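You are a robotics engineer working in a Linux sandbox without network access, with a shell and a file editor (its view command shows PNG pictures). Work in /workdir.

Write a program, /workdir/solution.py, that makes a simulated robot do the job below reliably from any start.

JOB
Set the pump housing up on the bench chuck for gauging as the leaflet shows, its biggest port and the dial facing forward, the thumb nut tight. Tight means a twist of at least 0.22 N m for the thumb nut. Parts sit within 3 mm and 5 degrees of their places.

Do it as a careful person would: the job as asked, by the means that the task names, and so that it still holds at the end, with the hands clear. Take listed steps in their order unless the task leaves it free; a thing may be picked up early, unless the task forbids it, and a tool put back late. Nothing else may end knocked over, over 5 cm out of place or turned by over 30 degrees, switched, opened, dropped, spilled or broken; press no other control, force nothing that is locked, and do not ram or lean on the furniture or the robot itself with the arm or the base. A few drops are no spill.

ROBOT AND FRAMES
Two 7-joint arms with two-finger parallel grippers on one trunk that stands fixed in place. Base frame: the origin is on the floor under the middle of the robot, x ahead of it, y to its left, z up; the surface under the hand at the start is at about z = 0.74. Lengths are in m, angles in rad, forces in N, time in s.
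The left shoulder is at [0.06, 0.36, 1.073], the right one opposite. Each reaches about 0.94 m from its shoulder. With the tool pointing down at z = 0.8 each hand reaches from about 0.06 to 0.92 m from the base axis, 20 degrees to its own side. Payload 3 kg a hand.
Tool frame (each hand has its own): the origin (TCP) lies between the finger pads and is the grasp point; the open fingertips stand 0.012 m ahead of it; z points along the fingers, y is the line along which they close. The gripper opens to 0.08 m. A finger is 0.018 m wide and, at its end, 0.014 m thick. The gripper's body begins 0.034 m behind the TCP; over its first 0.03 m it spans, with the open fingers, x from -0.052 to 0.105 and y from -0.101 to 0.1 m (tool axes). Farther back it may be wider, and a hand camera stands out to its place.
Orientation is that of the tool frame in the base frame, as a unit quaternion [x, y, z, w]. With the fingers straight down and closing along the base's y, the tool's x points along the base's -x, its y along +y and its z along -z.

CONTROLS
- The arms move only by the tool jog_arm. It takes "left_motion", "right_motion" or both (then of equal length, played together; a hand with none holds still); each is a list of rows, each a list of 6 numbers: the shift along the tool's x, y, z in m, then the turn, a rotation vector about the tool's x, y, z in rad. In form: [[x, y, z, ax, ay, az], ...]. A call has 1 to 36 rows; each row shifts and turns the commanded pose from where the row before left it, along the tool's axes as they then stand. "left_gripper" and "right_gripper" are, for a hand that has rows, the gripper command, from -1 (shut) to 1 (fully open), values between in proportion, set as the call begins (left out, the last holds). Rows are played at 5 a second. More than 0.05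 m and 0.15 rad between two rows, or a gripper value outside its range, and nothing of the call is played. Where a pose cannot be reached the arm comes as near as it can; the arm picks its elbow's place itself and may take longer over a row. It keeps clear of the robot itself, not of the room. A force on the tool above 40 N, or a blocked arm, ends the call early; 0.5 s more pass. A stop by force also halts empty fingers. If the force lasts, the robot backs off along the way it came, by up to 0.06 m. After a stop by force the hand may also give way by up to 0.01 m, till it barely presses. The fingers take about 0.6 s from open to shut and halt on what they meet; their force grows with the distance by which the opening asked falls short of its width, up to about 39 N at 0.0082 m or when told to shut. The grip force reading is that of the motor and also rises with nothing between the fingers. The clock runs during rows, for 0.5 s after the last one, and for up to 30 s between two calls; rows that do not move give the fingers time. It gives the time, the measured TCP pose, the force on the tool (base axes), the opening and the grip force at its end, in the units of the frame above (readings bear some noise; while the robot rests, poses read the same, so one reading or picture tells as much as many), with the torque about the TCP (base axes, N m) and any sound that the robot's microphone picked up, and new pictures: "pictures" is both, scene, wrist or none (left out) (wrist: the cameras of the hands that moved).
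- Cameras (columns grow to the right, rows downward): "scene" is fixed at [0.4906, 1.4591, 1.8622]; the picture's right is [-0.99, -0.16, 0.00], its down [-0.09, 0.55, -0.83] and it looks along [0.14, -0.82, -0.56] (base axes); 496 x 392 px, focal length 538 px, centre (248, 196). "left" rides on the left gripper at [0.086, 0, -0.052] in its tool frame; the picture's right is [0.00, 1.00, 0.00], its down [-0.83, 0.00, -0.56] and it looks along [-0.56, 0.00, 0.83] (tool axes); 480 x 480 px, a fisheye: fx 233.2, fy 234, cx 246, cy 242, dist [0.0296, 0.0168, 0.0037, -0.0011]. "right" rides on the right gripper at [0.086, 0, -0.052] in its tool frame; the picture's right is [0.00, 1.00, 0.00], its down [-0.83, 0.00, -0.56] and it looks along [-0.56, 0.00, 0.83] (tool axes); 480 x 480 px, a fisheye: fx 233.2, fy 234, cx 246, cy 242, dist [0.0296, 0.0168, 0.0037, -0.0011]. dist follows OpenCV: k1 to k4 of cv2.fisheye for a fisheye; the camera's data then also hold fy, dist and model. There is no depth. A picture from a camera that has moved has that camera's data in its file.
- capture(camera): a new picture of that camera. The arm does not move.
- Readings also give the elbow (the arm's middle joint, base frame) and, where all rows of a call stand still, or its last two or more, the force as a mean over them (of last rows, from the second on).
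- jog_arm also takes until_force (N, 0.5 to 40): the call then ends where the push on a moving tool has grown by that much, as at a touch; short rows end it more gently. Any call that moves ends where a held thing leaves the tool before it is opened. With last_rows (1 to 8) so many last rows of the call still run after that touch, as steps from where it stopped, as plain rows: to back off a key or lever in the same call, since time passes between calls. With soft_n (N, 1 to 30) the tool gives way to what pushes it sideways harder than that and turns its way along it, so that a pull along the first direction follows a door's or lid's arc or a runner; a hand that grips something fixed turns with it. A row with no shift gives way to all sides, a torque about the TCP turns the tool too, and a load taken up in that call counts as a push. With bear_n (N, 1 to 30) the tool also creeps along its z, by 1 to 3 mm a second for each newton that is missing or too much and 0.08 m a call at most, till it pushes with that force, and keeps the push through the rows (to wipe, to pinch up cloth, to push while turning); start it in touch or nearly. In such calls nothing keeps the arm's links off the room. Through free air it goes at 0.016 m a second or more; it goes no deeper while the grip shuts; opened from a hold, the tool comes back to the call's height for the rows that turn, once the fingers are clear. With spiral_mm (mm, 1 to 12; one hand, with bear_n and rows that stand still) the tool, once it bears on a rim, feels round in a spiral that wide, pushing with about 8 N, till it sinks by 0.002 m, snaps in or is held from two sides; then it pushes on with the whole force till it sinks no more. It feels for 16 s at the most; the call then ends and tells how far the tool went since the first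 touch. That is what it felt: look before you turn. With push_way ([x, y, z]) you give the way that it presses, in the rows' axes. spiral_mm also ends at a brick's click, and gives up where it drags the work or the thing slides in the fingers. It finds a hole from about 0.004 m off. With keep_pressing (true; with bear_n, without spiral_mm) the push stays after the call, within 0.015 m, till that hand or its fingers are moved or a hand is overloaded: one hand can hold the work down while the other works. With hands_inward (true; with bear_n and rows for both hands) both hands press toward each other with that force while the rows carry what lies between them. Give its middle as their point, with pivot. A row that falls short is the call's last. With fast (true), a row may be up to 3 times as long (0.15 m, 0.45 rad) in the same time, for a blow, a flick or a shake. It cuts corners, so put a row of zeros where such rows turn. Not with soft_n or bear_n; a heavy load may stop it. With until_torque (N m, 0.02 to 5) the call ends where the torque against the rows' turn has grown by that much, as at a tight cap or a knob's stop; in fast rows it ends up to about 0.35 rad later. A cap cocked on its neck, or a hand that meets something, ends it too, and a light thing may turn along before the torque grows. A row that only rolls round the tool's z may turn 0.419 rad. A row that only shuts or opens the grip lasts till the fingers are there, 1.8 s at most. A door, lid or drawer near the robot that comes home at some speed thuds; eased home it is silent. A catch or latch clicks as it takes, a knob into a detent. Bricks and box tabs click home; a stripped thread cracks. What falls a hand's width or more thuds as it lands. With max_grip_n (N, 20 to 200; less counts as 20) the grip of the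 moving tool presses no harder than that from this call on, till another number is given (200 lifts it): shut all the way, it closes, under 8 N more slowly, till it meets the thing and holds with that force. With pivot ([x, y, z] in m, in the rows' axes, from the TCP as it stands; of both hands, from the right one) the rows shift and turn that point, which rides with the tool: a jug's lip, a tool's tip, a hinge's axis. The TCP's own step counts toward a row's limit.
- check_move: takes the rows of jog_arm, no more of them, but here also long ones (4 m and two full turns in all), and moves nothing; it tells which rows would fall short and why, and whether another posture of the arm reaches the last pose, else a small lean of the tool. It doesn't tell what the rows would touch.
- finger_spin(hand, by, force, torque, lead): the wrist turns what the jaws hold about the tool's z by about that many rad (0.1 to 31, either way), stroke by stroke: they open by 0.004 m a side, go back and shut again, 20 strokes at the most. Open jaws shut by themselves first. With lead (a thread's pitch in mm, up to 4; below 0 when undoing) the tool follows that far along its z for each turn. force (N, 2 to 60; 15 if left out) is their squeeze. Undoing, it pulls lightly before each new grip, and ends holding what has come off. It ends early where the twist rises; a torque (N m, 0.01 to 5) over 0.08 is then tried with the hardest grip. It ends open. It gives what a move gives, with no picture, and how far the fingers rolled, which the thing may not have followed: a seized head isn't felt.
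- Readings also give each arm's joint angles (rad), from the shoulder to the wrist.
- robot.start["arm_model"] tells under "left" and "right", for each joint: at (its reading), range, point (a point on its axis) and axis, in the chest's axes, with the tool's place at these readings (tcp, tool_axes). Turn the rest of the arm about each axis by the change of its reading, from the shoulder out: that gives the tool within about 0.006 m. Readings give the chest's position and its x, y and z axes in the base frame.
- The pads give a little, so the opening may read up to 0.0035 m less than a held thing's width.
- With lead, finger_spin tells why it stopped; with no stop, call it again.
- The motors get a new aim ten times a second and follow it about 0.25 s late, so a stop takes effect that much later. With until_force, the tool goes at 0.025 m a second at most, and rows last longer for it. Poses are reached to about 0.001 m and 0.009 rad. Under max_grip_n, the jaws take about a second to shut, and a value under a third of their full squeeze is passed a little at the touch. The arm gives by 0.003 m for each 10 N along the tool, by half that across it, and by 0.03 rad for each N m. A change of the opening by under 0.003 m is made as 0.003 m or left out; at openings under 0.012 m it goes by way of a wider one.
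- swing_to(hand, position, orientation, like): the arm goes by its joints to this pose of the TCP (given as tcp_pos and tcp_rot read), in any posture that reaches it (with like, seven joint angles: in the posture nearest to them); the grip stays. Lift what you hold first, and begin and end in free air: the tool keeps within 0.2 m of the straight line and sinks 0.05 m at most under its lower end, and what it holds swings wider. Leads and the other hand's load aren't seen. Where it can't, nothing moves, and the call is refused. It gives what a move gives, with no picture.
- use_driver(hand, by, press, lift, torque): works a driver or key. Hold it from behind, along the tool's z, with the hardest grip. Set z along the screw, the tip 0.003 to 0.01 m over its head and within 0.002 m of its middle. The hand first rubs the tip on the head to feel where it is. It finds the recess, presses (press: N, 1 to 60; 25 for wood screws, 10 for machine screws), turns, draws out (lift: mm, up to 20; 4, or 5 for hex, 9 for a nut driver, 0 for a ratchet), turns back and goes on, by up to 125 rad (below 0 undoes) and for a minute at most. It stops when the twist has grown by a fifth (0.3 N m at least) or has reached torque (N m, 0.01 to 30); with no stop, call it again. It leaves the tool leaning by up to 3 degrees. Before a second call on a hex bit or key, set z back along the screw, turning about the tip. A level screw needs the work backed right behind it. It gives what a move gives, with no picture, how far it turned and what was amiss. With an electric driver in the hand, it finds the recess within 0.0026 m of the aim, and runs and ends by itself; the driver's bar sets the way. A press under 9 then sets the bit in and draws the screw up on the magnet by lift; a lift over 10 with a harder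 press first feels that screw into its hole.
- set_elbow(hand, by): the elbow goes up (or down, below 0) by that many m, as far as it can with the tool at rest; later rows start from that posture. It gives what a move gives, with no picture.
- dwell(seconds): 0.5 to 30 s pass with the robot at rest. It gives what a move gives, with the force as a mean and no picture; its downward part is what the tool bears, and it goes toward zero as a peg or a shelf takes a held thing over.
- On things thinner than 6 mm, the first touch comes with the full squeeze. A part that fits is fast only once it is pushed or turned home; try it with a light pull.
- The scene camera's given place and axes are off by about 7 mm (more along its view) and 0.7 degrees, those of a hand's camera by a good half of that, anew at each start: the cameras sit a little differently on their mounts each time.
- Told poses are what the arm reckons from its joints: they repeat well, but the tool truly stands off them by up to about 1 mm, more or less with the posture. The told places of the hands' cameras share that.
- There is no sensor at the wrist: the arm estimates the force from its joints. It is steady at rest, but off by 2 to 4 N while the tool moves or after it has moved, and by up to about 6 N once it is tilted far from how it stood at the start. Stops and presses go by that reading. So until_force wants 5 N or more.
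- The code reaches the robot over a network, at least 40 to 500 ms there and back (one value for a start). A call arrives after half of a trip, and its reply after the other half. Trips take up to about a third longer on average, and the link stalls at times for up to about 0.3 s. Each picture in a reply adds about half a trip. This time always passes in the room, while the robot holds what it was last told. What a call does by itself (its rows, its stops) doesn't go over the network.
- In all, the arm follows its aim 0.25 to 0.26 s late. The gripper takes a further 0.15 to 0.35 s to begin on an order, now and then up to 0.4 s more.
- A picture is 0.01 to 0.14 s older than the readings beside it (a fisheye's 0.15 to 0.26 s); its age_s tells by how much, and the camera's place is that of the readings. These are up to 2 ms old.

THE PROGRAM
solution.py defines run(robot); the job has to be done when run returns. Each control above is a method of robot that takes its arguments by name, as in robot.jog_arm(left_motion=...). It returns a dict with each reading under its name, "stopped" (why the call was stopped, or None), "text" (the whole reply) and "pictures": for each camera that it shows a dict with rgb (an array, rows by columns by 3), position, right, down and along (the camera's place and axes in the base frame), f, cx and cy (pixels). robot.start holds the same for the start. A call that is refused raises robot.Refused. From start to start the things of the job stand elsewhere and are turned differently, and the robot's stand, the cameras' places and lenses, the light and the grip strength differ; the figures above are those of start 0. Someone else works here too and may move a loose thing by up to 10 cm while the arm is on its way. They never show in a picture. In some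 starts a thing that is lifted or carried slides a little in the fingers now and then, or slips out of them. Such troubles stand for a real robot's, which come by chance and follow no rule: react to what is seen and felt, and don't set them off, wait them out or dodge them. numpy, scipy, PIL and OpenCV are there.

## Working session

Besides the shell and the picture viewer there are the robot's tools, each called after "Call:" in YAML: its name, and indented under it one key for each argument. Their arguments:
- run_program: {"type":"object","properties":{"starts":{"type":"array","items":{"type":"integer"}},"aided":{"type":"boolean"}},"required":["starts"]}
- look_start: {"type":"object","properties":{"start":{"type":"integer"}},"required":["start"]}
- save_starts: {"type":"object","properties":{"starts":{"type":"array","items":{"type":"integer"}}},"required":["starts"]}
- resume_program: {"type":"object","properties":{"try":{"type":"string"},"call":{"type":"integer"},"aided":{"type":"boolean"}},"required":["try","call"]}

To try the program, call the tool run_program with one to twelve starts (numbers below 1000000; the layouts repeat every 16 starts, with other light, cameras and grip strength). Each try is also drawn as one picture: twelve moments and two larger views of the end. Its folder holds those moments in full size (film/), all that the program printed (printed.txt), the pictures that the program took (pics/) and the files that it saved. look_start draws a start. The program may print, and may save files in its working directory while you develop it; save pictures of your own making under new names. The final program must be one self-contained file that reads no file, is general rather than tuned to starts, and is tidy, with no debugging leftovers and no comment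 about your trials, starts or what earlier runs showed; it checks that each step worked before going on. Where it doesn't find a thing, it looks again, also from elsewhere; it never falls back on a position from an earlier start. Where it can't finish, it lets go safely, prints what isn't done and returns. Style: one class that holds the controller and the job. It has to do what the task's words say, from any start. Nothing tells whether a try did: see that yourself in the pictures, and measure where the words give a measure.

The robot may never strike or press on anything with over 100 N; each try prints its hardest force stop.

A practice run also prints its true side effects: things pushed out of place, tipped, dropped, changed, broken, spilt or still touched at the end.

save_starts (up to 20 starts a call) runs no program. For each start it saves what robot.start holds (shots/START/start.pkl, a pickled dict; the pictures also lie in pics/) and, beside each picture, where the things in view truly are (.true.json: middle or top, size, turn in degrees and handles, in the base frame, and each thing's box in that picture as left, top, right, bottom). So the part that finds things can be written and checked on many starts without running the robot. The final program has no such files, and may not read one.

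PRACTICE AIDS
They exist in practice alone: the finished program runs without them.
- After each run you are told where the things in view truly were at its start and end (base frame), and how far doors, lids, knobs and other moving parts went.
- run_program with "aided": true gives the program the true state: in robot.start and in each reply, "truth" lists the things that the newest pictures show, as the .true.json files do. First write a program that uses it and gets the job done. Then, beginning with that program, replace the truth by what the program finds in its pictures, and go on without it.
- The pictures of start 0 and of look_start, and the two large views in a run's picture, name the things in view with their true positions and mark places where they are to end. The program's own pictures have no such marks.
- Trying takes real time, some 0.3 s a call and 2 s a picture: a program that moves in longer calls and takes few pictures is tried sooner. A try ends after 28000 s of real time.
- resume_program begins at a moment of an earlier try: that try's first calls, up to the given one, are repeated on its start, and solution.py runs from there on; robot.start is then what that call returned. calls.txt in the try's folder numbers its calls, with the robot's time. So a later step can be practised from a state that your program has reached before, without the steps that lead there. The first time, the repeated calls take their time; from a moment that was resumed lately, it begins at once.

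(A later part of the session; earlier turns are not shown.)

```bash
cd /workdir; sed -n 420,947p src/e_job.py
```

```text
            if thing.found and not thing.seated and thing is not but and thing is not self.load:
                covers = self.covers(thing)
                near = np.linalg.norm((thing.pose - view.tool)[:2, 3]) < 0.2 + thing.shape.radius
                if near and exposure(view, thing.shape, thing.pose, covers) > 0.6:
                    pose = fit([view], thing.shape, thing.pose, FLAT if self.lies_flat(thing) else KNOWN,
                               covers, ROUGH + FINE)
                    score = likeness(view, thing.shape, pose, covers)
                    note_fit(view, thing, score)  # DEV
                    if max(score, likeness(view, thing.shape, thing.pose, covers)) < GONE:
                        self.lose(thing, fallen=False)
                    elif score > PRESENT and gap(pose, thing.pose)[0] > 0.004:
                        thing.pose = pose

    def locate(self, thing):
        """Looks from place to place till two pictures agree on where a thing is."""
        chuck = self.the('chuck').pose[:3, 3]
        last = None if thing.pose is None else transform(thing.pose, thing.shape.centre)
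        tour = [(chuck + (x, y, 0), heading) for x, y, heading in (
            (-0.12, 0, 0), (-0.04, 0.22, -70), (-0.04, 0.4, 70), (-0.04, -0.22, -70), (-0.04, -0.4, 70),
            (0.1, 0, 160), (-0.1, 0.55, 0), (-0.1, -0.55, 0))]
        if last is not None:
            tour = [(last, 70), (last, -80)] + sorted(tour, key=lambda stop: np.linalg.norm(stop[0] - last))
        for thing.fallen in sorted({thing.fallen, True}) if thing.kind in GRASPS else [False]:
            for place, heading in tour if thing.kind in GRASPS else tour[:2]:
                self.use(self.hand_for(place))
                view = self.look_at(place, 0.3, heading, 20)
                if view is None:
                    continue
                self.review(view)
                lead = self.best_lead(thing, self.suggest(thing, view, place, 0.35))
                if lead and lead.best > ABSENT:
                    centre = transform(lead.pose, thing.shape.centre)
                    self.use(self.hand_for(centre))
                    for turned in (-90, 30) if thing.fallen or lead.score < PRESENT else ():
                        view = self.look_at(centre, 0.16 + thing.shape.radius, (heading + turned + 130) % 260 - 130, 5)
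                        near = self.suggest(thing, view, centre, 0.05) if view else []
                        lead = self.best_lead(thing, near + [(1, lead.pose)]) or lead
                        if lead.best < PRESENT or lead.score > PRESENT + 0.15:
                            break
                if self.accept(thing, lead):
                    return True
        return False

    def locate_missing(self):
        for thing in self.things:
            if not thing.found and (thing.kind in GRASPS or thing.pose is not None) and not self.locate(thing):
                thing.pose = None

    # ------------------------------------------------------------ getting to know the bench

    def learn_bench_tone(self):
        area = np.stack(np.meshgrid(np.linspace(0.55, 0.9, 40), np.linspace(-0.45, 0.45, 60), self.bench), -1)
        for hand in HANDS:
            view = self.view_of(hand, self.robot.start['pictures'][hand])
            pixels = project(view, transform(inverse(view.camera), area.reshape(-1, 3)))
            columns, rows = pixels[in_picture(view, pixels)].astype(int).T
            self.bench_tone[hand] = np.median(tones(view.image)[rows, columns], 0)

    def find_fixtures(self, views):
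        """Finds the chuck and the leaflet roughly, before the cameras are calibrated."""
        for kind, turns, ahead, spread in (('chuck', range(0, 360, 6), 0.75, (10, 10, 8, 1, 1, 10)),
                                           ('leaflet', range(-48, 49, 4), 1.05, FLAT)):
            thing = self.the(kind)
            shape, covers = thing.shape, self.covers(thing)
            found = [entry for view in views for entry in
                     search(view, shape, lying(kind, Z, self.bench, turns), X * ahead, 0.45, covers, spread)]
            agreed = [(np.mean([likeness(view, shape, fit([view], shape, pose, FREE, covers, ROUGH + FINE), covers)
                                for view in views] + [score]), pose) for score, pose in distinct(shape, found, 5)]
            score, thing.pose = max(agreed, key=lambda entry: entry[0], default=(0, None))
            thing.found = score > PRESENT
            log(kind, score, show(thing.pose))  # DEV

    def calibrate(self):
        """Finds the camera's true mount and the chuck's pose from views of it from several sides."""
        chuck = self.the('chuck')
        target = transform(chuck.pose, Z * CHUCK_TOP * MM)
        views = [self.look_at(target, 0.2, heading, lean)
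                 for heading, lean in ((-60, 15), (0, -15), (50, 20), (100, -15), (150, 25), (190, 0))]
        views = [view for view in views if view]
        if len(views) < 3:
            return False
        covers = self.covers(chuck)
        seen = [inverse(view.camera) @ fit([view], chuck.shape, chuck.pose, (10, 10, 10, 1, 1, 1), covers,
                                           ((14, 5),) + ROUGH + FINE) for view in views]

        def arrange(numbers):
            return [view.tool @ MOUNT @ twist(numbers[:6]) for view in views], chuck.pose @ twist(numbers[6:])

        def disagreement(numbers):
            cameras, pose = arrange(numbers)
            errors = [inverse(pose) @ camera @ sighting for camera, sighting in zip(cameras, seen)]
            misses = [np.r_[error[:3, 3], 0.1 * turn_vector(error)] for error in errors]
            return np.concatenate(misses + [0.02 * numbers]) / MM

        rough = least_squares(disagreement, np.zeros(12), loss='soft_l1').x
        numbers = rough + adjust(views, chuck.shape, lambda step: arrange(rough + step),
                                 np.repeat((0.003, 0.01) * 2, 3), covers, FINE)
        pose = arrange(numbers)[1]
        score = np.median([likeness(view, chuck.shape, pose, covers) for view in views])
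        log('calibrated', self.hand, len(views), numbers[:6] * 1e3, show(pose), score)  # DEV
        if score > 0.6:
            self.mount[self.hand] = MOUNT @ twist(numbers[:6])
            chuck.pose = self.datum[self.hand] = pose
            self.bench = pose[2, 3]
        return score > 0.6

    def get_bearings(self):
        """Finds the chuck, calibrates both cameras on it and looks over the bench for the parts."""
        self.learn_bench_tone()
        views = [self.view_of(hand, self.robot.start['pictures'][hand]) for hand in HANDS]
        self.find_fixtures(views)
        surveys, overviews = [], []
        for hand in HANDS[::-1]:
            self.use(hand)
            side = np.sign(self.shoulder[hand][1])
            for x, y in ((0.6, 0.1), (0.68, 0.25), (0.52, 0), (0.66, 0)):
                if self.the('chuck').found and self.calibrate():
                    break
                self.views = []
                self.travel(frame((x, side * y, self.bench + 0.38), axes_along(-Z, Y)))
                self.find_fixtures([self.look()])
            require(hand in self.datum, 'the chuck was not found')
            place = self.the('chuck').pose[:3, 3] + (-0.04, side * 0.24, 0)
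            self.look_at(place, 0.3, 70, 20)
            survey = self.views[-7:]
            surveys += survey
            overviews += [(survey[-1], place), (survey[1], self.the('chuck').pose[:3, 3])]
        self.outline = bench_outline(surveys, self.bench)
        for thing in self.things[1:]:
            found = [(1, thing.pose)] if thing.found else [
                entry for view, place in overviews for entry in self.suggest(thing, view, place, 0.32)]
            thing.found = False
            self.accept(thing, self.best_lead(thing, found))
        self.locate_missing()

    # ------------------------------------------------------------ choosing how to hold a part

    def pose_cost(self, hand, thing, grasp, pose, rise, limit=np.inf, slack=0.0):
        """What it costs to have the part in this grasp at a pose and to raise it from there."""
        tool = pose @ grasp.pose
        cost = 1.5 * (1 + tool[2, 2])
        if cost >= limit or tool[2, 2] > -0.15:
            return np.inf
        raised = shifted(tool, Z * rise * MM)
        cost += self.strain(hand, tool) + self.strain(hand, raised)
        if cost >= limit:
            return np.inf
        obstacles, slack = self.covers(thing), slack + self.slack
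        backed = tool @ frame(Z * -0.025)
        if any(self.finger_room(at, grasp.opening, obstacles) < 0.0015 - slack for at in (tool, backed)):
            return np.inf
        body = min(self.hand_room(hand, at, obstacles) for at in (tool, backed, raised))
        return np.inf if body < 0.004 - slack else cost + max(0, 0.018 - body) * 60

    def plan(self, things, grasps, goals, rise):
        """The best hand, part and grasp that serve both where the part lies and at a goal, or None."""
        hulls = np.array([grasp.hull for grasp in grasps])
        aims = np.array([grasp.pose[:3, 2] for grasp in grasps])

        def from_above(pose):
            return ((hulls @ pose[2, :3]).min(1) + pose[2, 3] > self.bench - self.slack) & (aims @ pose[2, :3] < -0.15)

        suited = np.array([from_above(goal) for goal in goals])
        options = []
        for thing, hand in product(things, HANDS):
            crossing = max(0, np.sign(self.shoulder[hand][1]) * (self.the('chuck').pose - thing.pose)[1, 3])
            for start in lookalikes(thing.kind, thing.pose):
                for index in np.flatnonzero(from_above(start) & suited.any(0)):
                    grasp = grasps[index]
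                    eye = unit(grasp.pose[:3, :3] @ MOUNT[:3, 3])
                    cost = grasp.cost + 0.8 * (1 - eye[2]) + 0.2 * (hand != self.hand) + 4 * crossing
                    options.append(SimpleNamespace(hand=hand, thing=thing, start=start, grasp=grasp, cost=cost,
                                                   least=cost + 1.5 * (1 + aims[index] @ start[2, :3]),
                                                   goals=list(compress(goals, suited[:, index]))))
        best, lowest = None, np.inf
        for option in sorted(options, key=lambda option: option.least):
            if option.least >= lowest:
                break
            holding = option.hand, option.thing, option.grasp
            first = option.cost + self.pose_cost(*holding, option.start, 30, lowest - option.cost)
            for goal in option.goals if first < lowest else ():
                cost = first + self.pose_cost(*holding, goal, rise, lowest - first)
                if cost < lowest:
                    option.cost, option.goal = cost, goal
                    best, lowest = option, cost
        return best

    def layings(self, thing):
        """Lists of poses in which to lay a part aside, those nearest to upright first."""
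        grid = self.the('chuck').pose[:2, 3] + np.mgrid[-0.28:0.11:0.04, -0.48:0.49:0.04].reshape(2, -1).T
        others = [transform(pose, shape.skin)[:, :2] for shape, pose in self.covers(thing)]
        clear = np.minimum(self.inland(grid), [min(np.linalg.norm(points - spot, axis=1).min() for points in others)
                                               for spot in grid])
        merit = np.minimum(clear, 0.13) - 0.1 * np.linalg.norm(grid - thing.pose[:2, 3], axis=1)
        spots = []
        for index in np.argsort(-merit):
            apart = all(np.linalg.norm(grid[index] - spot) > 0.07 for spot in spots)
            if apart and clear[index] > thing.shape.radius + 0.01 and merit[index] > merit.max() - 0.035:
                spots.append(grid[index])
        groups = {}
        for up in UPS[thing.kind]:
            if thing.kind == 'dial' and up[2] == 1:
                places = [rest.pose[:2, 3] for rest in self.every('rest') if rest.found]
            else:
                places = spots[:3]
            way = swing(unit(up), thing.pose[2, :3])
            as_now = np.linalg.norm(way) < 0.45
            for short in (0, TIPPING) if tips_home(thing.kind, up) and not as_now else (0,):
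                groups.setdefault((-round(up[2]), as_now, short), []).extend(
                    shifted(pose, (*place, 0)) for place in places
                    for pose in lying(thing.kind, turn(unit(way) * short) @ up, self.bench, range(0, 360, 30)))
        return [groups[rank] for rank in sorted(groups) if groups[rank]]

    def fitting(self, things):
        kind = things[0].kind
        return self.plan(things, GRASPS[kind], self.seats(kind), ENTRY[kind] + 10)

    def way_on(self, thing):
        """A plan that takes the part to its seat or else nearer to upright, or None."""
        rightings = (self.plan([thing], ALL_GRASPS[thing.kind], goals, 20) for goals in self.layings(thing)
                     if uprightness(goals[0]) > uprightness(thing.pose))
        return self.fitting([thing]) or next(filter(None, rightings), None)

    def detour(self, thing, goals):
        """A plan to lay a part aside so that there is a way on or that it is at least righted, or None."""
        start, plans = thing.pose, []
        for _ in range(8):
            plan = goals and self.plan([thing], ALL_GRASPS[thing.kind], goals, 20)
            if not plan:
                break
            thing.pose = settled(thing.kind, plan.goal, self.bench)
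            onward = self.way_on(thing)
            thing.pose = start
            if onward or uprightness(plan.goal) > uprightness(start):
                plan.cost += onward.cost if onward else 10
                plans.append(plan)
            if onward and onward.cost < 1.2 + len(plans):
                break
            goals = [goal for goal in goals if gap(goal, plan.goal)[1] > 0.1]
        return min(plans, key=lambda plan: plan.cost, default=None)

    def choose(self, kind):
        """A plan for a part of this kind, and whether it leads straight to the seat."""
        things = [thing for thing in self.every(kind) if not thing.seated and thing.found]
        require(things, f'a {NAMES[kind]} was not found')
        plan = self.fitting(things)
        if plan:
            return plan, True
        for thing in things:
            for goals in self.layings(thing):
                plan = self.detour(thing, goals)
                if plan:
                    return plan, False
        self.slack = min(0.003, self.slack + 0.001)
        for thing in things:
            self.lose(thing, fallen=False)
        raise RuntimeError(f'the fingers cannot get at the {NAMES[kind]}')

    def best_goal(self, goals, rise):
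        """The goal that best suits the part as it is now held, or None."""
        grasp = SimpleNamespace(pose=inverse(self.hold.grip), opening=self.hold.opening)
        costs = [self.pose_cost(self.hand, self.load, grasp, goal, rise, slack=0.002)
                 + 0.1 * gap(goal, self.load.pose)[1] for goal in goals]
        return goals[np.argmin(costs)] if min(costs) < np.inf else None

    # ------------------------------------------------------------ handling a part

    def grip(self, plan):
        """Comes down to a part, checking on the way that it is still there, and closes on it."""
        thing, grasp = plan.thing, plan.grasp
        self.use(plan.hand)
        self.set_opening(grasp.opening)
        self.views = self.views[-2:]
        planned = thing.pose = plan.start
        before = self.drawn_in(planned @ grasp.pose @ frame(Z * -0.045))
        above = self.drawn_in(shifted(before, Z * max(0, self.bench + OVER_PARTS - before[2, 3])))
        for stop in [above, before][int(gap(above, before)[0] < 0.02):]:
            require(self.travel(stop), f'the hand did not get to the {thing.name}')
            view = self.look()
            covers = self.covers(thing)
            if self.lies_flat(thing):
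                thing.pose = fit([view], thing.shape, thing.pose, FLAT, covers, ROUGH + FINE)
            else:
                thing.pose = fit(self.views, thing.shape, thing.pose, FREE, covers, ROUGH + FINE)
            score = likeness(view, thing.shape, fit([view], thing.shape, thing.pose, KNOWN, covers), covers)
            note_fit(view, thing, score)  # DEV
            log(' approach', round(score, 2), show(thing.pose), versus(self, thing.kind, thing.pose))  # DEV
            if score < ABSENT:
                self.lose(thing, fallen=False)
            known = sum(other.found for other in self.things)
            self.review(view, thing)
            require(thing.found and gap(thing.pose, planned)[0] < 0.008
                    and known == sum(other.found for other in self.things), 'something has been moved')
        goal = thing.pose @ grasp.pose
        self.glide(goal @ frame(Z * -0.025), until_force=8) and self.glide(goal, until_force=8)
        if gap(self.tool(), goal)[0] < 0.003:
            self.set_opening(0)
            log(' gripped', self.opening(), self.state[self.hand + '_grip_force'], off(self.tool(), goal))  # DEV
            if abs(self.opening() - grasp.width) < 4.5:
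                grip = inverse(self.tool()) @ thing.pose
                self.load = thing
                self.hold = SimpleNamespace(grip=grip, settled=grip, width=self.opening(), opening=grasp.opening,
                                            likeness=score)
                return
        self.shunned.append((self.hand, goal))
        self.back_off(grasp.opening)
        raise RuntimeError(f'the fingers did not close on the {thing.name}')

    def back_off(self, opening):
        self.load = None
        self.views = []
        self.set_opening(opening)
        self.glide(self.drawn_in(self.tool() @ frame(Z * -0.045)))

    def check_load(self, view):
        """Finds how the part now sits in the fingers; tells whether it could be made out."""
        thing, hold = self.load, self.hold
        covers = self.covers(thing)
        if exposure(view, thing.shape, thing.pose, covers) < 0.5 * exposure(view, thing.shape, thing.pose, []):
            return False

        def trial(grip, spread):
            pose = fit([view], thing.shape, view.tool @ grip, spread, covers, ROUGH + FINE, view.tool)
            return likeness(view, thing.shape, pose, covers), inverse(view.tool) @ pose

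        score, grip = trial(hold.settled, GRIPPED)
        down = -view.tool[2, :3]
        for enough, shifts, tips in (
                (np.inf, [0 * X], [0]),
                (0.85 * hold.likeness, [-4 * down, 4 * down, 10 * down, -7 * X, 7 * X], range(-20, 21, 10)),
                (PRESENT, [0 * X, 8 * down, 16 * down, -14 * X, 14 * X], range(-105, 106, 15))):
            if score < enough:
                slides = [frame(shift * MM, turn(Y * tip * DEGREE)) for shift in shifts for tip in tips]
                other = max((trial(slide @ hold.settled, SLID) for slide in slides), key=lambda entry: entry[0])
                if other[0] > score + 0.06 + 0.4 * min(0.3, gap(other[1], hold.settled)[1]):
                    log('   slid', round(score, 2), '->', round(other[0], 2), off(other[1], hold.settled))  # DEV
                    score, grip = other
        if score > ABSENT:
            if np.max(np.divide(gap(grip, hold.settled), (0.003, 0.05))) > 1:
                hold.settled = grip
            hold.grip = grip
            thing.pose = view.tool @ grip
        note_fit(view, thing, score)  # DEV
        log('  held', round(score, 2), off(grip, hold.settled), self.opening())  # DEV
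        return score > ABSENT

    def lift(self):
        """Raises the part till it hangs free; a heavy one may swing down in the fingers."""
        thing = self.load
        rise = 55 if thing.kind in ('dial', 'disc') and self.leeway(self.tool()) < -0.003 else 25
        for _ in range(4):
            require(self.glide(shifted(self.tool(), Z * rise * MM)), f'the {thing.name} did not come free')
            view = self.look()
            self.review(view)
            self.check_load(view)
            if self.room(transform(thing.pose, thing.shape.skin), []) > 0.01:
                break

    def line_up(self, goals, carrier, rise):
        """Brings the held part just over the best goal, as a picture shows the two; gives that
        goal, or None if the part is not held in a way that suits any."""
        thing = self.load
        planned = carrier and carrier.pose
        goal = self.best_goal(goals, rise + 8)
        if goal is None or not self.travel(shifted(goal, Z * (rise + 8) * MM) @ inverse(self.hold.grip)):
            return None
        for _ in range(5):
            view = self.look()
            if not self.check_load(view):
                return None if carrier else goal
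            if self.best_goal([goal], rise) is None:
                return goal if carrier is None and gap(thing.pose, goal)[1] < 0.7 else None
            aim = goal
            if carrier:
                sighted = fit([view], carrier.shape, planned, KNOWN[:5] + (0.5 if carrier.kind == 'chuck' else 2,),
                              self.covers(carrier))
                score = likeness(view, carrier.shape, sighted, self.covers(carrier))
                log('    base', carrier.kind, round(score, 2), off(sighted, planned))  # DEV
                if score > ABSENT:
                    aim = frame(transform(sighted @ inverse(planned), goal[:3, 3]), goal[:3, :3])
            hover = shifted(aim, Z * rise * MM)
            distance, angle = gap(thing.pose, hover)
            log('  hover', off(thing.pose, hover))  # DEV
            if distance > 0.012 or angle > 0.1:
                self.travel(hover @ inverse(self.hold.grip))
            elif distance > 0.0006 or angle > 0.01:
                self.glide(hover @ inverse(self.hold.grip))
            if distance < 0.002 and angle < 0.025:
                break
        return aim

    def insert(self, goals, carrier):
        """Lines the held part up with a seat and presses it home; tells whether it went."""
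        thing = self.load
        short = NUT_THREAD * (thing.kind == 'nut')
        for attempt in range(4):
            seat = self.line_up(goals, carrier, ENTRY[thing.kind] + 4)
            if seat is None:
                continue
            self.glide(shifted(seat, Z * (short - 3) * MM) @ inverse(self.hold.grip), until_force=8)
            log('  down', off(thing.pose, seat), self.state[self.hand + '_ft_force'])  # DEV
            down = (-self.tool()[2, :3]).tolist()
            for feeling in ({}, dict(spiral_mm=4 + attempt), {}):
                self.jog([STILL] * 6, bear_n=10, push_way=down, **feeling)
                log('  press', feeling, off(thing.pose, seat), self.state[self.hand + '_ft_force'])  # DEV
                if not feeling and (thing.pose - seat)[2, 3] / MM < short + 3.5:
                    return True
            self.glide(shifted(self.tool(), Z * ((seat - thing.pose)[2, 3] + (ENTRY[thing.kind] + 8) * MM)))
        return False

    def tighten(self):
        """Spins the nut down till the wrist feels the twist that makes it tight."""
        nut = self.load
        self.load = None
        for torque in NUT_TORQUES:
            self.note(self.robot.finger_spin(hand=self.hand, by=31, force=20, torque=torque, lead=1.25))
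            log('  spin', self.state['fingers rolled'], self.state[self.hand + '_tcp_pos'], self.state['t'])  # DEV
            if self.state['stopped']:
                break
        self.nut_tight = 'rose to the torque' in (self.state['stopped'] or '')
        nut.pose = self.misfit(nut, self.seats('nut'))[0]

    def release(self, thing):
        """Lets go, backs off and sees where the part has come to rest."""
        self.back_off(max(self.hold.opening, self.opening()))
        self.look()
        expected = thing.pose
        for heading in (None, -40, 50):
            if heading:
                self.look_at(transform(expected, thing.shape.centre), 0.15 + thing.shape.radius, heading, 5)
            lead = self.weigh(thing, expected, FREE)
            log('  released', round(lead.best, 2), round(lead.score, 2), show(lead.pose))  # DEV
            if lead.best > PRESENT:
                thing.pose = lead.pose
                self.judge(thing)
            if thing.seated:
                return
        if lead.score < PRESENT + 0.1:
            self.lose(thing, fallen=True)

    def set_aside(self, *planned):
        """Puts the held part down in a free place: as planned, or as upright as the grasp allows."""
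        thing = self.load
        for goals in [[goal] for goal in planned] + self.layings(thing):
            if thing.kind == 'dial' and goals[0][2, 2] > 0.9:
                if self.best_goal(goals, ENTRY['dial']) is not None and self.insert(goals, self.the('rest')):
                    break
            elif self.line_up(goals, None, thing.shape.radius / 2 / MM) is not None:
                break
        self.put_down()
        if self.room(transform(thing.pose, thing.shape.skin), []) < 0.005:
            thing.pose = settled(thing.kind, thing.pose, self.bench)
        self.release(thing)

    def put_down(self):
        """Lowers the held part till something bears it."""
        self.glide(shifted(self.tool(), Z * (self.bench - self.tool()[2, 3])), until_force=7)

    def handle(self, kind):
        """One attempt to fit a part of this kind."""
        plan, direct = self.choose(kind)
        thing = plan.thing
        log('PLAN', kind, plan.hand, direct, round(plan.cost, 2), 'pick', show(thing.pose @ plan.grasp.pose, True), 'place', show(plan.goal @ plan.grasp.pose, True), 't', self.state['t'])  # DEV
        self.grip(plan)
        if not self.on_thread(thing):
            self.lift()
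            if not direct:
                return self.set_aside(plan.goal)
            if not self.insert(self.seats(kind), self.the(CARRIER[kind])):
                return self.set_aside()
        if kind == 'nut':
            self.tighten()
        return self.release(thing)

    # ------------------------------------------------------------ the job

    def fit_parts(self):
        """Fits the parts in the leaflet's order, starting a step anew whenever it goes wrong."""
        attempts = dict.fromkeys(ORDER, 0)
        while True:
            kind = self.next_kind()
            try:
                if self.load:
                    self.set_aside()
                self.locate_missing()
                kind = self.next_kind()
                if kind is None:
                    return
                self.handle(kind)
            except (RuntimeError, self.robot.Refused) as trouble:
                print(f'Setback: {trouble}.')
                log('SETBACK', trouble, 't', self.state['t'])  # DEV
            attempts[kind] += 1
            require(attempts[kind] < 10 + 3 * ORDER.count(kind), f'the {NAMES[kind]} could not be fitted')

    def inspect(self):
        """Looks at the finished set-up from two sides and names what is out of place."""
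        self.views = []
        for heading in (-35, 45):
            self.look_at(self.the('housing').pose[:3, 3] + Z * 0.1, 0.22, heading, -15)
        for kind in ORDER[3:]:
            thing = self.the(kind)
            lead = self.weigh(thing, thing.pose, KNOWN[:3] + (1, 1, 3))
            if lead.score > ABSENT:
                thing.pose = lead.pose
                _, offset, angle = self.misfit(thing, self.seats(kind))
                log('inspect', kind, round(lead.score, 2), offset, round(angle, 1))  # DEV
                thing.seated = np.linalg.norm(offset) < 3 and angle < 5

    def stand_clear(self):
        if self.load:
            self.put_down()
            self.back_off(self.hold.opening)
        self.park()

    def work(self):
        for steps in ((self.get_bearings, self.fit_parts, self.inspect), (self.stand_clear,)):
            try:
                for step in steps:
                    step()
            except (RuntimeError, self.robot.Refused) as trouble:
                print(f'Stopped: {trouble}.')
        undone = [thing.name for thing in self.things if thing.kind in ORDER and not thing.seated]
        print('Not in place: ' + ', '.join(undone) + '.' if undone else 'The set-up is complete.')


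def run(robot):
    GaugingSetUp(robot).work()
```

```bash
cd /workdir; cat src/a_geometry.py src/b_models.py
```

```text
"""Sets a pump housing up on a bench chuck for gauging.

The parts are found by fitting edge models to the pictures of the hand cameras. Each part is
picked up, lined up with its seat in one picture that shows both, pressed home and checked.
"""
from functools import lru_cache
from itertools import compress, product
from types import SimpleNamespace

import cv2
import numpy as np
from numpy.lib.stride_tricks import sliding_window_view
from scipy.optimize import least_squares
from scipy.spatial import ConvexHull
from scipy.spatial.transform import Rotation

MM = 0.001
DEGREE = np.pi / 180
X, Y, Z = np.eye(3)


# ---------------------------------------------------------------- frames

def unit(vector):
    vector = np.asarray(vector, float)
    return vector / (np.linalg.norm(vector, axis=-1, keepdims=True) + 1e-12)


def frame(position=(0, 0, 0), rotation=None):
    pose = np.eye(4)
    pose[:3, 3] = position
    if rotation is not None:
        pose[:3, :3] = rotation
    return pose


def turn(vector):
    return cv2.Rodrigues(np.array(vector, float))[0]


def turn_vector(rotation):
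    return Rotation.from_matrix(rotation[:3, :3]).as_rotvec()


def twist(step):
    return frame(step[:3], turn(step[3:]))


def inverse(pose):
    return frame(-pose[:3, :3].T @ pose[:3, 3], pose[:3, :3].T)


def transform(pose, points):
    return np.asarray(points) @ pose[:3, :3].T + pose[:3, 3]


def shifted(pose, offset):
    return frame(pose[:3, 3] + offset, pose[:3, :3])


def level(x, y, z, degrees=0):
    return frame((x, y, z), turn(Z * degrees * DEGREE))


def axes_along(z, y):
    """The rotation whose z is as given and whose y is as near to the given one as can be."""
    z = unit(z)
    x = unit(np.cross(y, z))
    return np.column_stack([x, np.cross(z, x), z])


def swing(start, end):
    """The shortest turn that takes one direction to another, as a rotation vector."""
    axis = np.cross(start, end)
    return unit(axis) * np.arctan2(np.linalg.norm(axis), start @ end)


def gap(first, second):
    """The distance and the angle between two poses."""
    return (np.linalg.norm(first[:3, 3] - second[:3, 3]),
            np.linalg.norm(turn_vector(first[:3, :3].T @ second[:3, :3])))


# ---------------------------------------------------------------- shapes (drawn in mm)
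# An edge point is a row: place, direction, the way to its darker side (or zeros), and the
# signed radius of the rod whose outline it stands for (or zero).

def edge_rows(places, directions, dark=0.0, radius=0.0):
    ones = np.ones_like(places)
    return np.hstack([places * MM, directions * ones, dark * ones, radius * MM * ones[:, :1]])


def line(start, end, count, dark=0.0, trim=0.15, radius=0.0):
    start, end = np.array(start, float), np.array(end, float)
    places = start + np.linspace(trim, 1 - trim, count)[:, None] * (end - start)
    return edge_rows(places, unit(end - start), dark, radius)


def rod(start, end, radius, count):
    return np.vstack([line(start, end, count, trim=0, radius=side * radius) for side in (1, -1)])


def ring(centre, radius, count, dark=0, span=(0, 360), axes=np.eye(3)):
    """A circle; dark is 1 where it is darker outside and -1 where it is darker inside."""
    angles = (span[0] + (np.arange(count) + 0.5) / count * (span[1] - span[0])) * DEGREE
    outward = np.outer(np.cos(angles), axes[:, 0]) + np.outer(np.sin(angles), axes[:, 1])
    return edge_rows(centre + radius * outward, np.cross(axes[:, 2], outward), dark * outward)


def outline(corners, z, counts, dark=0, trim=0.15):
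    """The sides of a level polygon whose corners run counter-clockwise."""
    points = [np.array([*corner, z], float) for corner in corners]
    return np.vstack([line(a, b, count, dark * np.cross(unit(b - a), Z), trim)
                      for a, b, count in zip(points, points[1:] + points[:1], counts)])


def rectangle(x0, x1, y0, y1, degrees=0):
    return np.array([[x0, y0], [x1, y0], [x1, y1], [x0, y1]]) @ turn(Z * degrees * DEGREE)[:2, :2].T


def polar(radius, degrees, z):
    return np.array([radius * np.cos(degrees * DEGREE), radius * np.sin(degrees * DEGREE), z])


def prism(corners, low, high):
    return np.array([[*corner, z] for corner in corners for z in (low, high)], float)


def box(x0, x1, y0, y1, low, high):
    return prism(rectangle(x0, x1, y0, y1), low, high)


def cylinder(start, end, radius, sides=12):
    axes = axes_along(np.subtract(end, start), (0.3, 0.9, 0.1))
    rim = np.array([axes @ polar(radius, 360 * k / sides, 0) for k in range(sides)])
    return np.vstack([rim + start, rim + end])


def skin_points(hull, spacing):
    points = []
    for corners in hull.points[hull.simplices]:
        count = int(2 * np.linalg.norm(corners - corners[[1, 2, 0]], axis=1).max() / spacing) + 1
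        a, b = np.tril_indices(count + 1)
        points.append(np.column_stack([count - a, a - b, b]) @ corners / count)
    points = np.vstack(points)
    kept = np.unique(np.round(points / spacing), axis=0, return_index=True)[1]
    return np.vstack([hull.points[hull.vertices], points[kept]])


def make_shape(solids, edges=(), colours=(), spacing=8):
    """A body made of convex solids, each given by its corners, with the edges that it shows."""
    hulls = [ConvexHull(corners * MM) for corners in solids]
    planes = [np.unique(hull.equations.round(6) + 0.0, axis=0) for hull in hulls]
    corners = np.vstack(solids) * MM
    centre = (corners.min(0) + corners.max(0)) / 2
    return SimpleNamespace(
        planes=np.vstack(planes), starts=np.cumsum([0] + [len(group) for group in planes[:-1]]),
        skin=np.vstack([skin_points(hull, spacing * MM) for hull in hulls]),
        edges=np.vstack(edges) if len(edges) else None, colours=colours, centre=centre, sights={},
        radius=np.linalg.norm(corners - centre, axis=1).max())


def distance_to(shape, points):
    """A lower bound on how far points, in the shape's frame, are from it."""
    heights = points @ shape.planes[:, :3].T + shape.planes[:, 3]
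    return np.maximum.reduceat(heights, shape.starts, axis=-1).min(-1)


def screened(shape, points, eye, grow):
    """Which points, in the shape's frame, it hides from the eye if it is so much thicker."""
    normals = shape.planes[:, :3].T
    height = points @ normals + (shape.planes[:, 3] - grow)
    slope = (eye - points) @ normals
    crossing = -height / np.where(np.abs(slope) < 1e-12, 1e-12, slope)
    enters = np.maximum.reduceat(np.where(slope < 0, crossing, 0), shape.starts, axis=-1)
    leaves = np.minimum.reduceat(np.where(slope < 0, 1, crossing), shape.starts, axis=-1)
    return (np.maximum(enters, 0) < np.minimum(leaves, 1)).any(-1)


PLATE_TOP, CHUCK_TOP, JAW_SEAT, JAW_TOP = 15.3, 73.5, 37.0, 16.3
POST_Y, POST_SHOULDER = -97.0, 225.5
HOUSING_FLOOR, HOUSING_TOP = 34.0, 88.0
ARM_TOP, ARM_REACH = 14.1, 97.0
REST_TOP, DIAL_OVER_SEAT, NUT_THREAD = 50.0, 34.3, 7.5
SLOTS = (-60, 60, 180)
FEET = (-124.2, -14.4, 97.4)
FACING = axes_along(X, Y)


def chuck_shape():
    """The chuck with its plate and post; the origin lies on the bench under its middle."""
    plate = rectangle(-83.7, 83.7, -129.4, 89.0)
    square = rectangle(-6, 6, POST_Y - 6, POST_Y + 6)
    post = [np.array([0, POST_Y, POST_SHOULDER + z]) for z in (-POST_SHOULDER, -40, -4, 0, 15, 26, 29)]
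    solids = [prism(plate, 0, PLATE_TOP), cylinder((0, 0, 0), Z * 28.8, 74.2, 20),
              cylinder((0, 0, 0), Z * CHUCK_TOP, 53.4, 20), cylinder(post[0], post[3], 12.9),
              cylinder(post[0], post[0] + Z * 30, 18), cylinder(post[3], post[6], 3.9, 8),
              prism(square, POST_SHOULDER, POST_SHOULDER + 11.4)]
    edges = [outline(plate, PLATE_TOP, (12,) * 4), ring(Z * 28.8, 74.2, 36), ring(Z * CHUCK_TOP, 53.4, 40),
             rod(post[1], post[2], 12.9, 6), ring(post[3], 12.8, 24), rod(post[4], post[5], 3.95, 5),
             ring(post[6], 3.0, 8), outline(square, POST_SHOULDER, (3,) * 4, trim=0.25)]
    edges += [ring((x, y, 16.9), 7.83, 10, -1) for x in (-70, 70) for y in (-115, 75)]
    for slot in SLOTS:
        edges.append(outline(rectangle(12.15, 52, -10.65, 10.65, slot), CHUCK_TOP, (12, 0, 12, 8), -1))
        edges.append(ring(polar(-41, slot, CHUCK_TOP), 5.05, 8))
        solids += [cylinder(polar(radius, slot, CHUCK_TOP), polar(radius, slot, CHUCK_TOP + 10), 3.2, 6)
                   for radius in (JAW_SEAT - 9, JAW_SEAT + 9)]
    return make_shape(solids, edges, ['grey'], 12)


def jaw_shape():
    """A top jaw; the origin lies under it between the holes and x points to the nose."""
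    body = [(-18, -10.3), (25.85, -10.3), (31.8, 0), (25.85, 10.3), (-18, 10.3)]
    nose = [polar(-17.4, angle, 0)[:2] + (JAW_SEAT, 0) for angle in range(-30, 31, 15)]
    nose += [(28.5, -2.5), (28.5, 2.5)]
    edges = [outline(body, z, (10, 3, 3, 10, 6)) for z in (0, JAW_TOP)]
    edges += [line((*corner, 0), (*corner, JAW_TOP), 3, trim=0.25) for corner in body]
    edges += [ring((x, 0, z), 3.7, 14, -1) for x in (-9, 9) for z in (0, JAW_TOP)]
    edges += [outline(nose, 28.2, (2,) * 7, trim=0.25)]
    edges += [line((*nose[k], JAW_TOP), (*nose[k], 28.2), 3, trim=0.25) for k in (0, 4)]
    return make_shape([prism(body, 0, JAW_TOP), prism(nose, JAW_TOP, 28.2)], edges, ['grey'], 5)


def housing_shape():
    """The pump housing; the origin lies under its bore and the biggest port faces -x."""
    holes = (-164.5, -132.5, -67.5, 22.6, 107.5)
    top = Z * HOUSING_TOP
    solids = [np.vstack([prism(rectangle(36.9, 45.3, -12, 12, angle), 46, HOUSING_TOP),
                         prism(rectangle(36.9, 40.2, -10.7, 10.7, angle), 12, 13)]) for angle in range(0, 360, 30)]
    solids += [cylinder((0, 0, 0), Z * 12, 29.1), cylinder(Z * 12, Z * HOUSING_FLOOR, 41),
               prism(rectangle(44, 59, -14, 14, 85), 45, 78), prism(rectangle(44, 53, -11, 11, 127), 42, 76)]
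    edges = [ring(top, 36.8, 48), ring(Z * HOUSING_FLOOR, 18.8, 16), ring(Z * HOUSING_FLOOR, 36.2, 20),
             ring(Z * 0, 29.1, 24), ring(Z * 0, 18.8, 20), ring(Z * 12, 41.9, 24), rod(Z * 52, Z * 84, 47.5, 3)]
    for angle, following in zip(holes, holes[1:] + (holes[0] + 360,)):
        edges.append(ring(polar(44.5, angle, HOUSING_TOP), 1.95, 10, -1))
        edges.append(ring(polar(44.5, angle, HOUSING_TOP), 6.0, 5, span=(angle - 45, angle + 45)))
        if following - angle > 40:
            edges.append(ring(top, 47.15, int(following - angle) // 7, span=(angle + 13, following - 13)))
    for angle in FEET:
        foot = polar(47.25, angle, 0)
        solids.append(cylinder(foot, foot + Z * 35, 12.65, 8))
        edges += [ring(foot, 12.65, 12), ring(foot, 3.85, 8, -1), rod(foot + Z * 4, foot + Z * 31, 12.65, 3)]
    for angle, z, out, radius in ((179.6, 55.2, 63.1, 18.2), (-100.4, 59.8, 63.3, 16.5), (-9.8, 50.8, 59.4, 11.5),
                                  (-150.2, 39.8, 59.4, 10.9), (172.1, 22, 52.5, 8.4), (151, 75.2, 57.4, 7.1)):
        mouth, outward = polar(out, angle, z), polar(1, angle, 0)
        solids.append(cylinder(polar(42, angle, z), mouth, radius, 8))
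        edges.append(ring(mouth, radius, int(radius), axes=axes_along(outward, Z)))
        if radius > 15:
            edges += [ring(mouth, 10.9, 8, axes=axes_along(outward, Z)),
                      rod(mouth - 9 * outward, mouth - 2 * outward, radius, 2)]
    return make_shape(solids, edges, ['grey'], 10)


def disc_shape():
    return make_shape([cylinder((0, 0, 0), Z * 17.2, 36.1, 20), cylinder((0, 0, 0), Z * 69.5, 11.75)],
                      [ring(Z * 17.2, 36.15, 40), ring(Z * 1.7, 36.1, 32), rod(Z * 6, Z * 14, 36.15, 3),
                       ring(Z * 18.3, 11.85, 16), ring(Z * 69.5, 11.6, 16), rod(Z * 23, Z * 66, 11.8, 10)], ['red'])


def arm_shape():
    """The gauge arm; the origin lies under the square hole and x points to the round one."""
    bar = rectangle(-14.9, 111.4, -12.9, 12.9)
    edges = [outline(bar, z, (20, 5, 20, 5), trim=0.1) for z in (0, ARM_TOP)]
    edges += [outline(rectangle(-7.55, 7.55, -7.55, 7.55), ARM_TOP, (8,) * 4, 1),
              ring((ARM_REACH, 0, ARM_TOP), 4.0, 12)]
    edges += [line((*corner, 0), (*corner, ARM_TOP), 2, trim=0.3) for corner in bar]
    return make_shape([prism(bar, 0, ARM_TOP)], edges, ['blue'])


def nut_shape():
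    return make_shape([cylinder(Z * 12.9, Z * 28.1, 16.4, 16), cylinder((0, 0, 0), Z * 13, 10.3)],
                      [ring(Z * 28.1, 4.45, 12), ring(Z * 28.1, 16.4, 36), ring(Z * 12.9, 16.4, 24),
                       rod(Z * 15, Z * 26, 16.8, 4), ring(Z * 0, 10.3, 20), ring(Z * 0, 4.4, 10),
                       ring(Z * 12.8, 10.4, 14), rod(Z * 2, Z * 11, 10.3, 3)], ['black', 'yellow'], 5)


def dial_shape():
    """The dial gauge; the origin lies on the stem's axis in the middle and the face looks along -x."""
    solids = [np.vstack([cylinder(X * -12.1, X * -5.5, 26, 20), cylinder(X * -11.2, X * -5.5, 27.8, 20)]),
              np.vstack([cylinder(X * -5.5, X * 9, 27, 20), cylinder(X * -5.5, X * 10.9, 25, 20)]),
              cylinder(Z * -53.6, Z * 34.4, 3.8, 8), cylinder(Z * -DIAL_OVER_SEAT, Z * -20, 7.3, 8),
              cylinder(Z * -79, Z * -20, 1.9, 6)]
    edges = [ring(X * x, radius, count, dark, axes=FACING) for x, radius, count, dark in (
        (-12.1, 25.27, 48, 1), (-11.2, 28.4, 30, -1), (-5.4, 27.1, 30, 0), (9, 27.05, 24, 0), (10.9, 25.05, 30, 0))]
    edges += [rod(X * -2, X * 7, 27.05, 2), ring(Z * 34.4, 3.95, 8), ring(Z * -DIAL_OVER_SEAT, 7.4, 8),
              rod(Z * -36, Z * -52, 3.9, 6), rod(Z * -57, Z * -76, 2, 6)]
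    return make_shape(solids, edges, ['grey'], 6)


def rest_shape():
    block = rectangle(-30, 30, -35, 35)
    edges = [outline(block, z, (8,) * 4) for z in (0, REST_TOP)]
    edges += [line((*corner, 0), (*corner, REST_TOP), 5) for corner in block]
    return make_shape([prism(block, 0, REST_TOP)], edges, ['yellow'], 10)


def leaflet_shape():
    """The leaflet's stand; the origin lies under the middle of its front edge."""
    face = [(0, -210, 0), (0, 210, 0), (140, 210, 262), (140, -210, 262)]
    edges = [line(face[k], face[(k + 1) % 4], count, trim=0.04) for k, count in enumerate((40, 20, 20, 20))]
    return make_shape([np.array(face + [(200, -210, 0), (200, 210, 0)], float)], edges, ['grey'], 40)


@lru_cache(maxsize=None)
def finger_shape(opening):
    """Both fingers, opened by so many mm, in the tool's frame."""
    tip = box(-9.5, 9.5, 0, 14, -8, 12)
    shank = np.vstack([box(-10.5, 10.5, 5, 15, -8, -7), box(-10.5, 10.5, 5, 27, -36, -24)])
    return make_shape([(corners + Y * opening / 2) * (1, side, 1) for corners in (tip, shank)
                       for side in (1, -1)], spacing=6)


SHAPES = dict(chuck=chuck_shape(), jaw=jaw_shape(), housing=housing_shape(), disc=disc_shape(),
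              arm=arm_shape(), nut=nut_shape(), dial=dial_shape(), rest=rest_shape(),
              leaflet=leaflet_shape())
GRIPPER = make_shape([np.vstack([box(-21, 21, -101, 101, -35, -34), box(-32, 32, -103, 101, -105, -80)]),
                      box(-53, -26, -18, 18, -78, -36)], spacing=10)
WRIST = make_shape([box(70, 107, -15, 15, -82, -43), cylinder((25, 0, -92), (75, 0, -72), 7, 6),
                    cylinder(Z * -105, Z * -265, 47), box(-42, 42, 25, 90, -146, -105),
                    box(-8, 8, -98, -40, -126, -105)], spacing=12)
HAND_POINTS = np.vstack([GRIPPER.skin, WRIST.skin])
HAND_HULL = np.vstack([HAND_POINTS[ConvexHull(HAND_POINTS).vertices], box(-9.5, 9.5, -14, 14, -8, 12) * MM])
```

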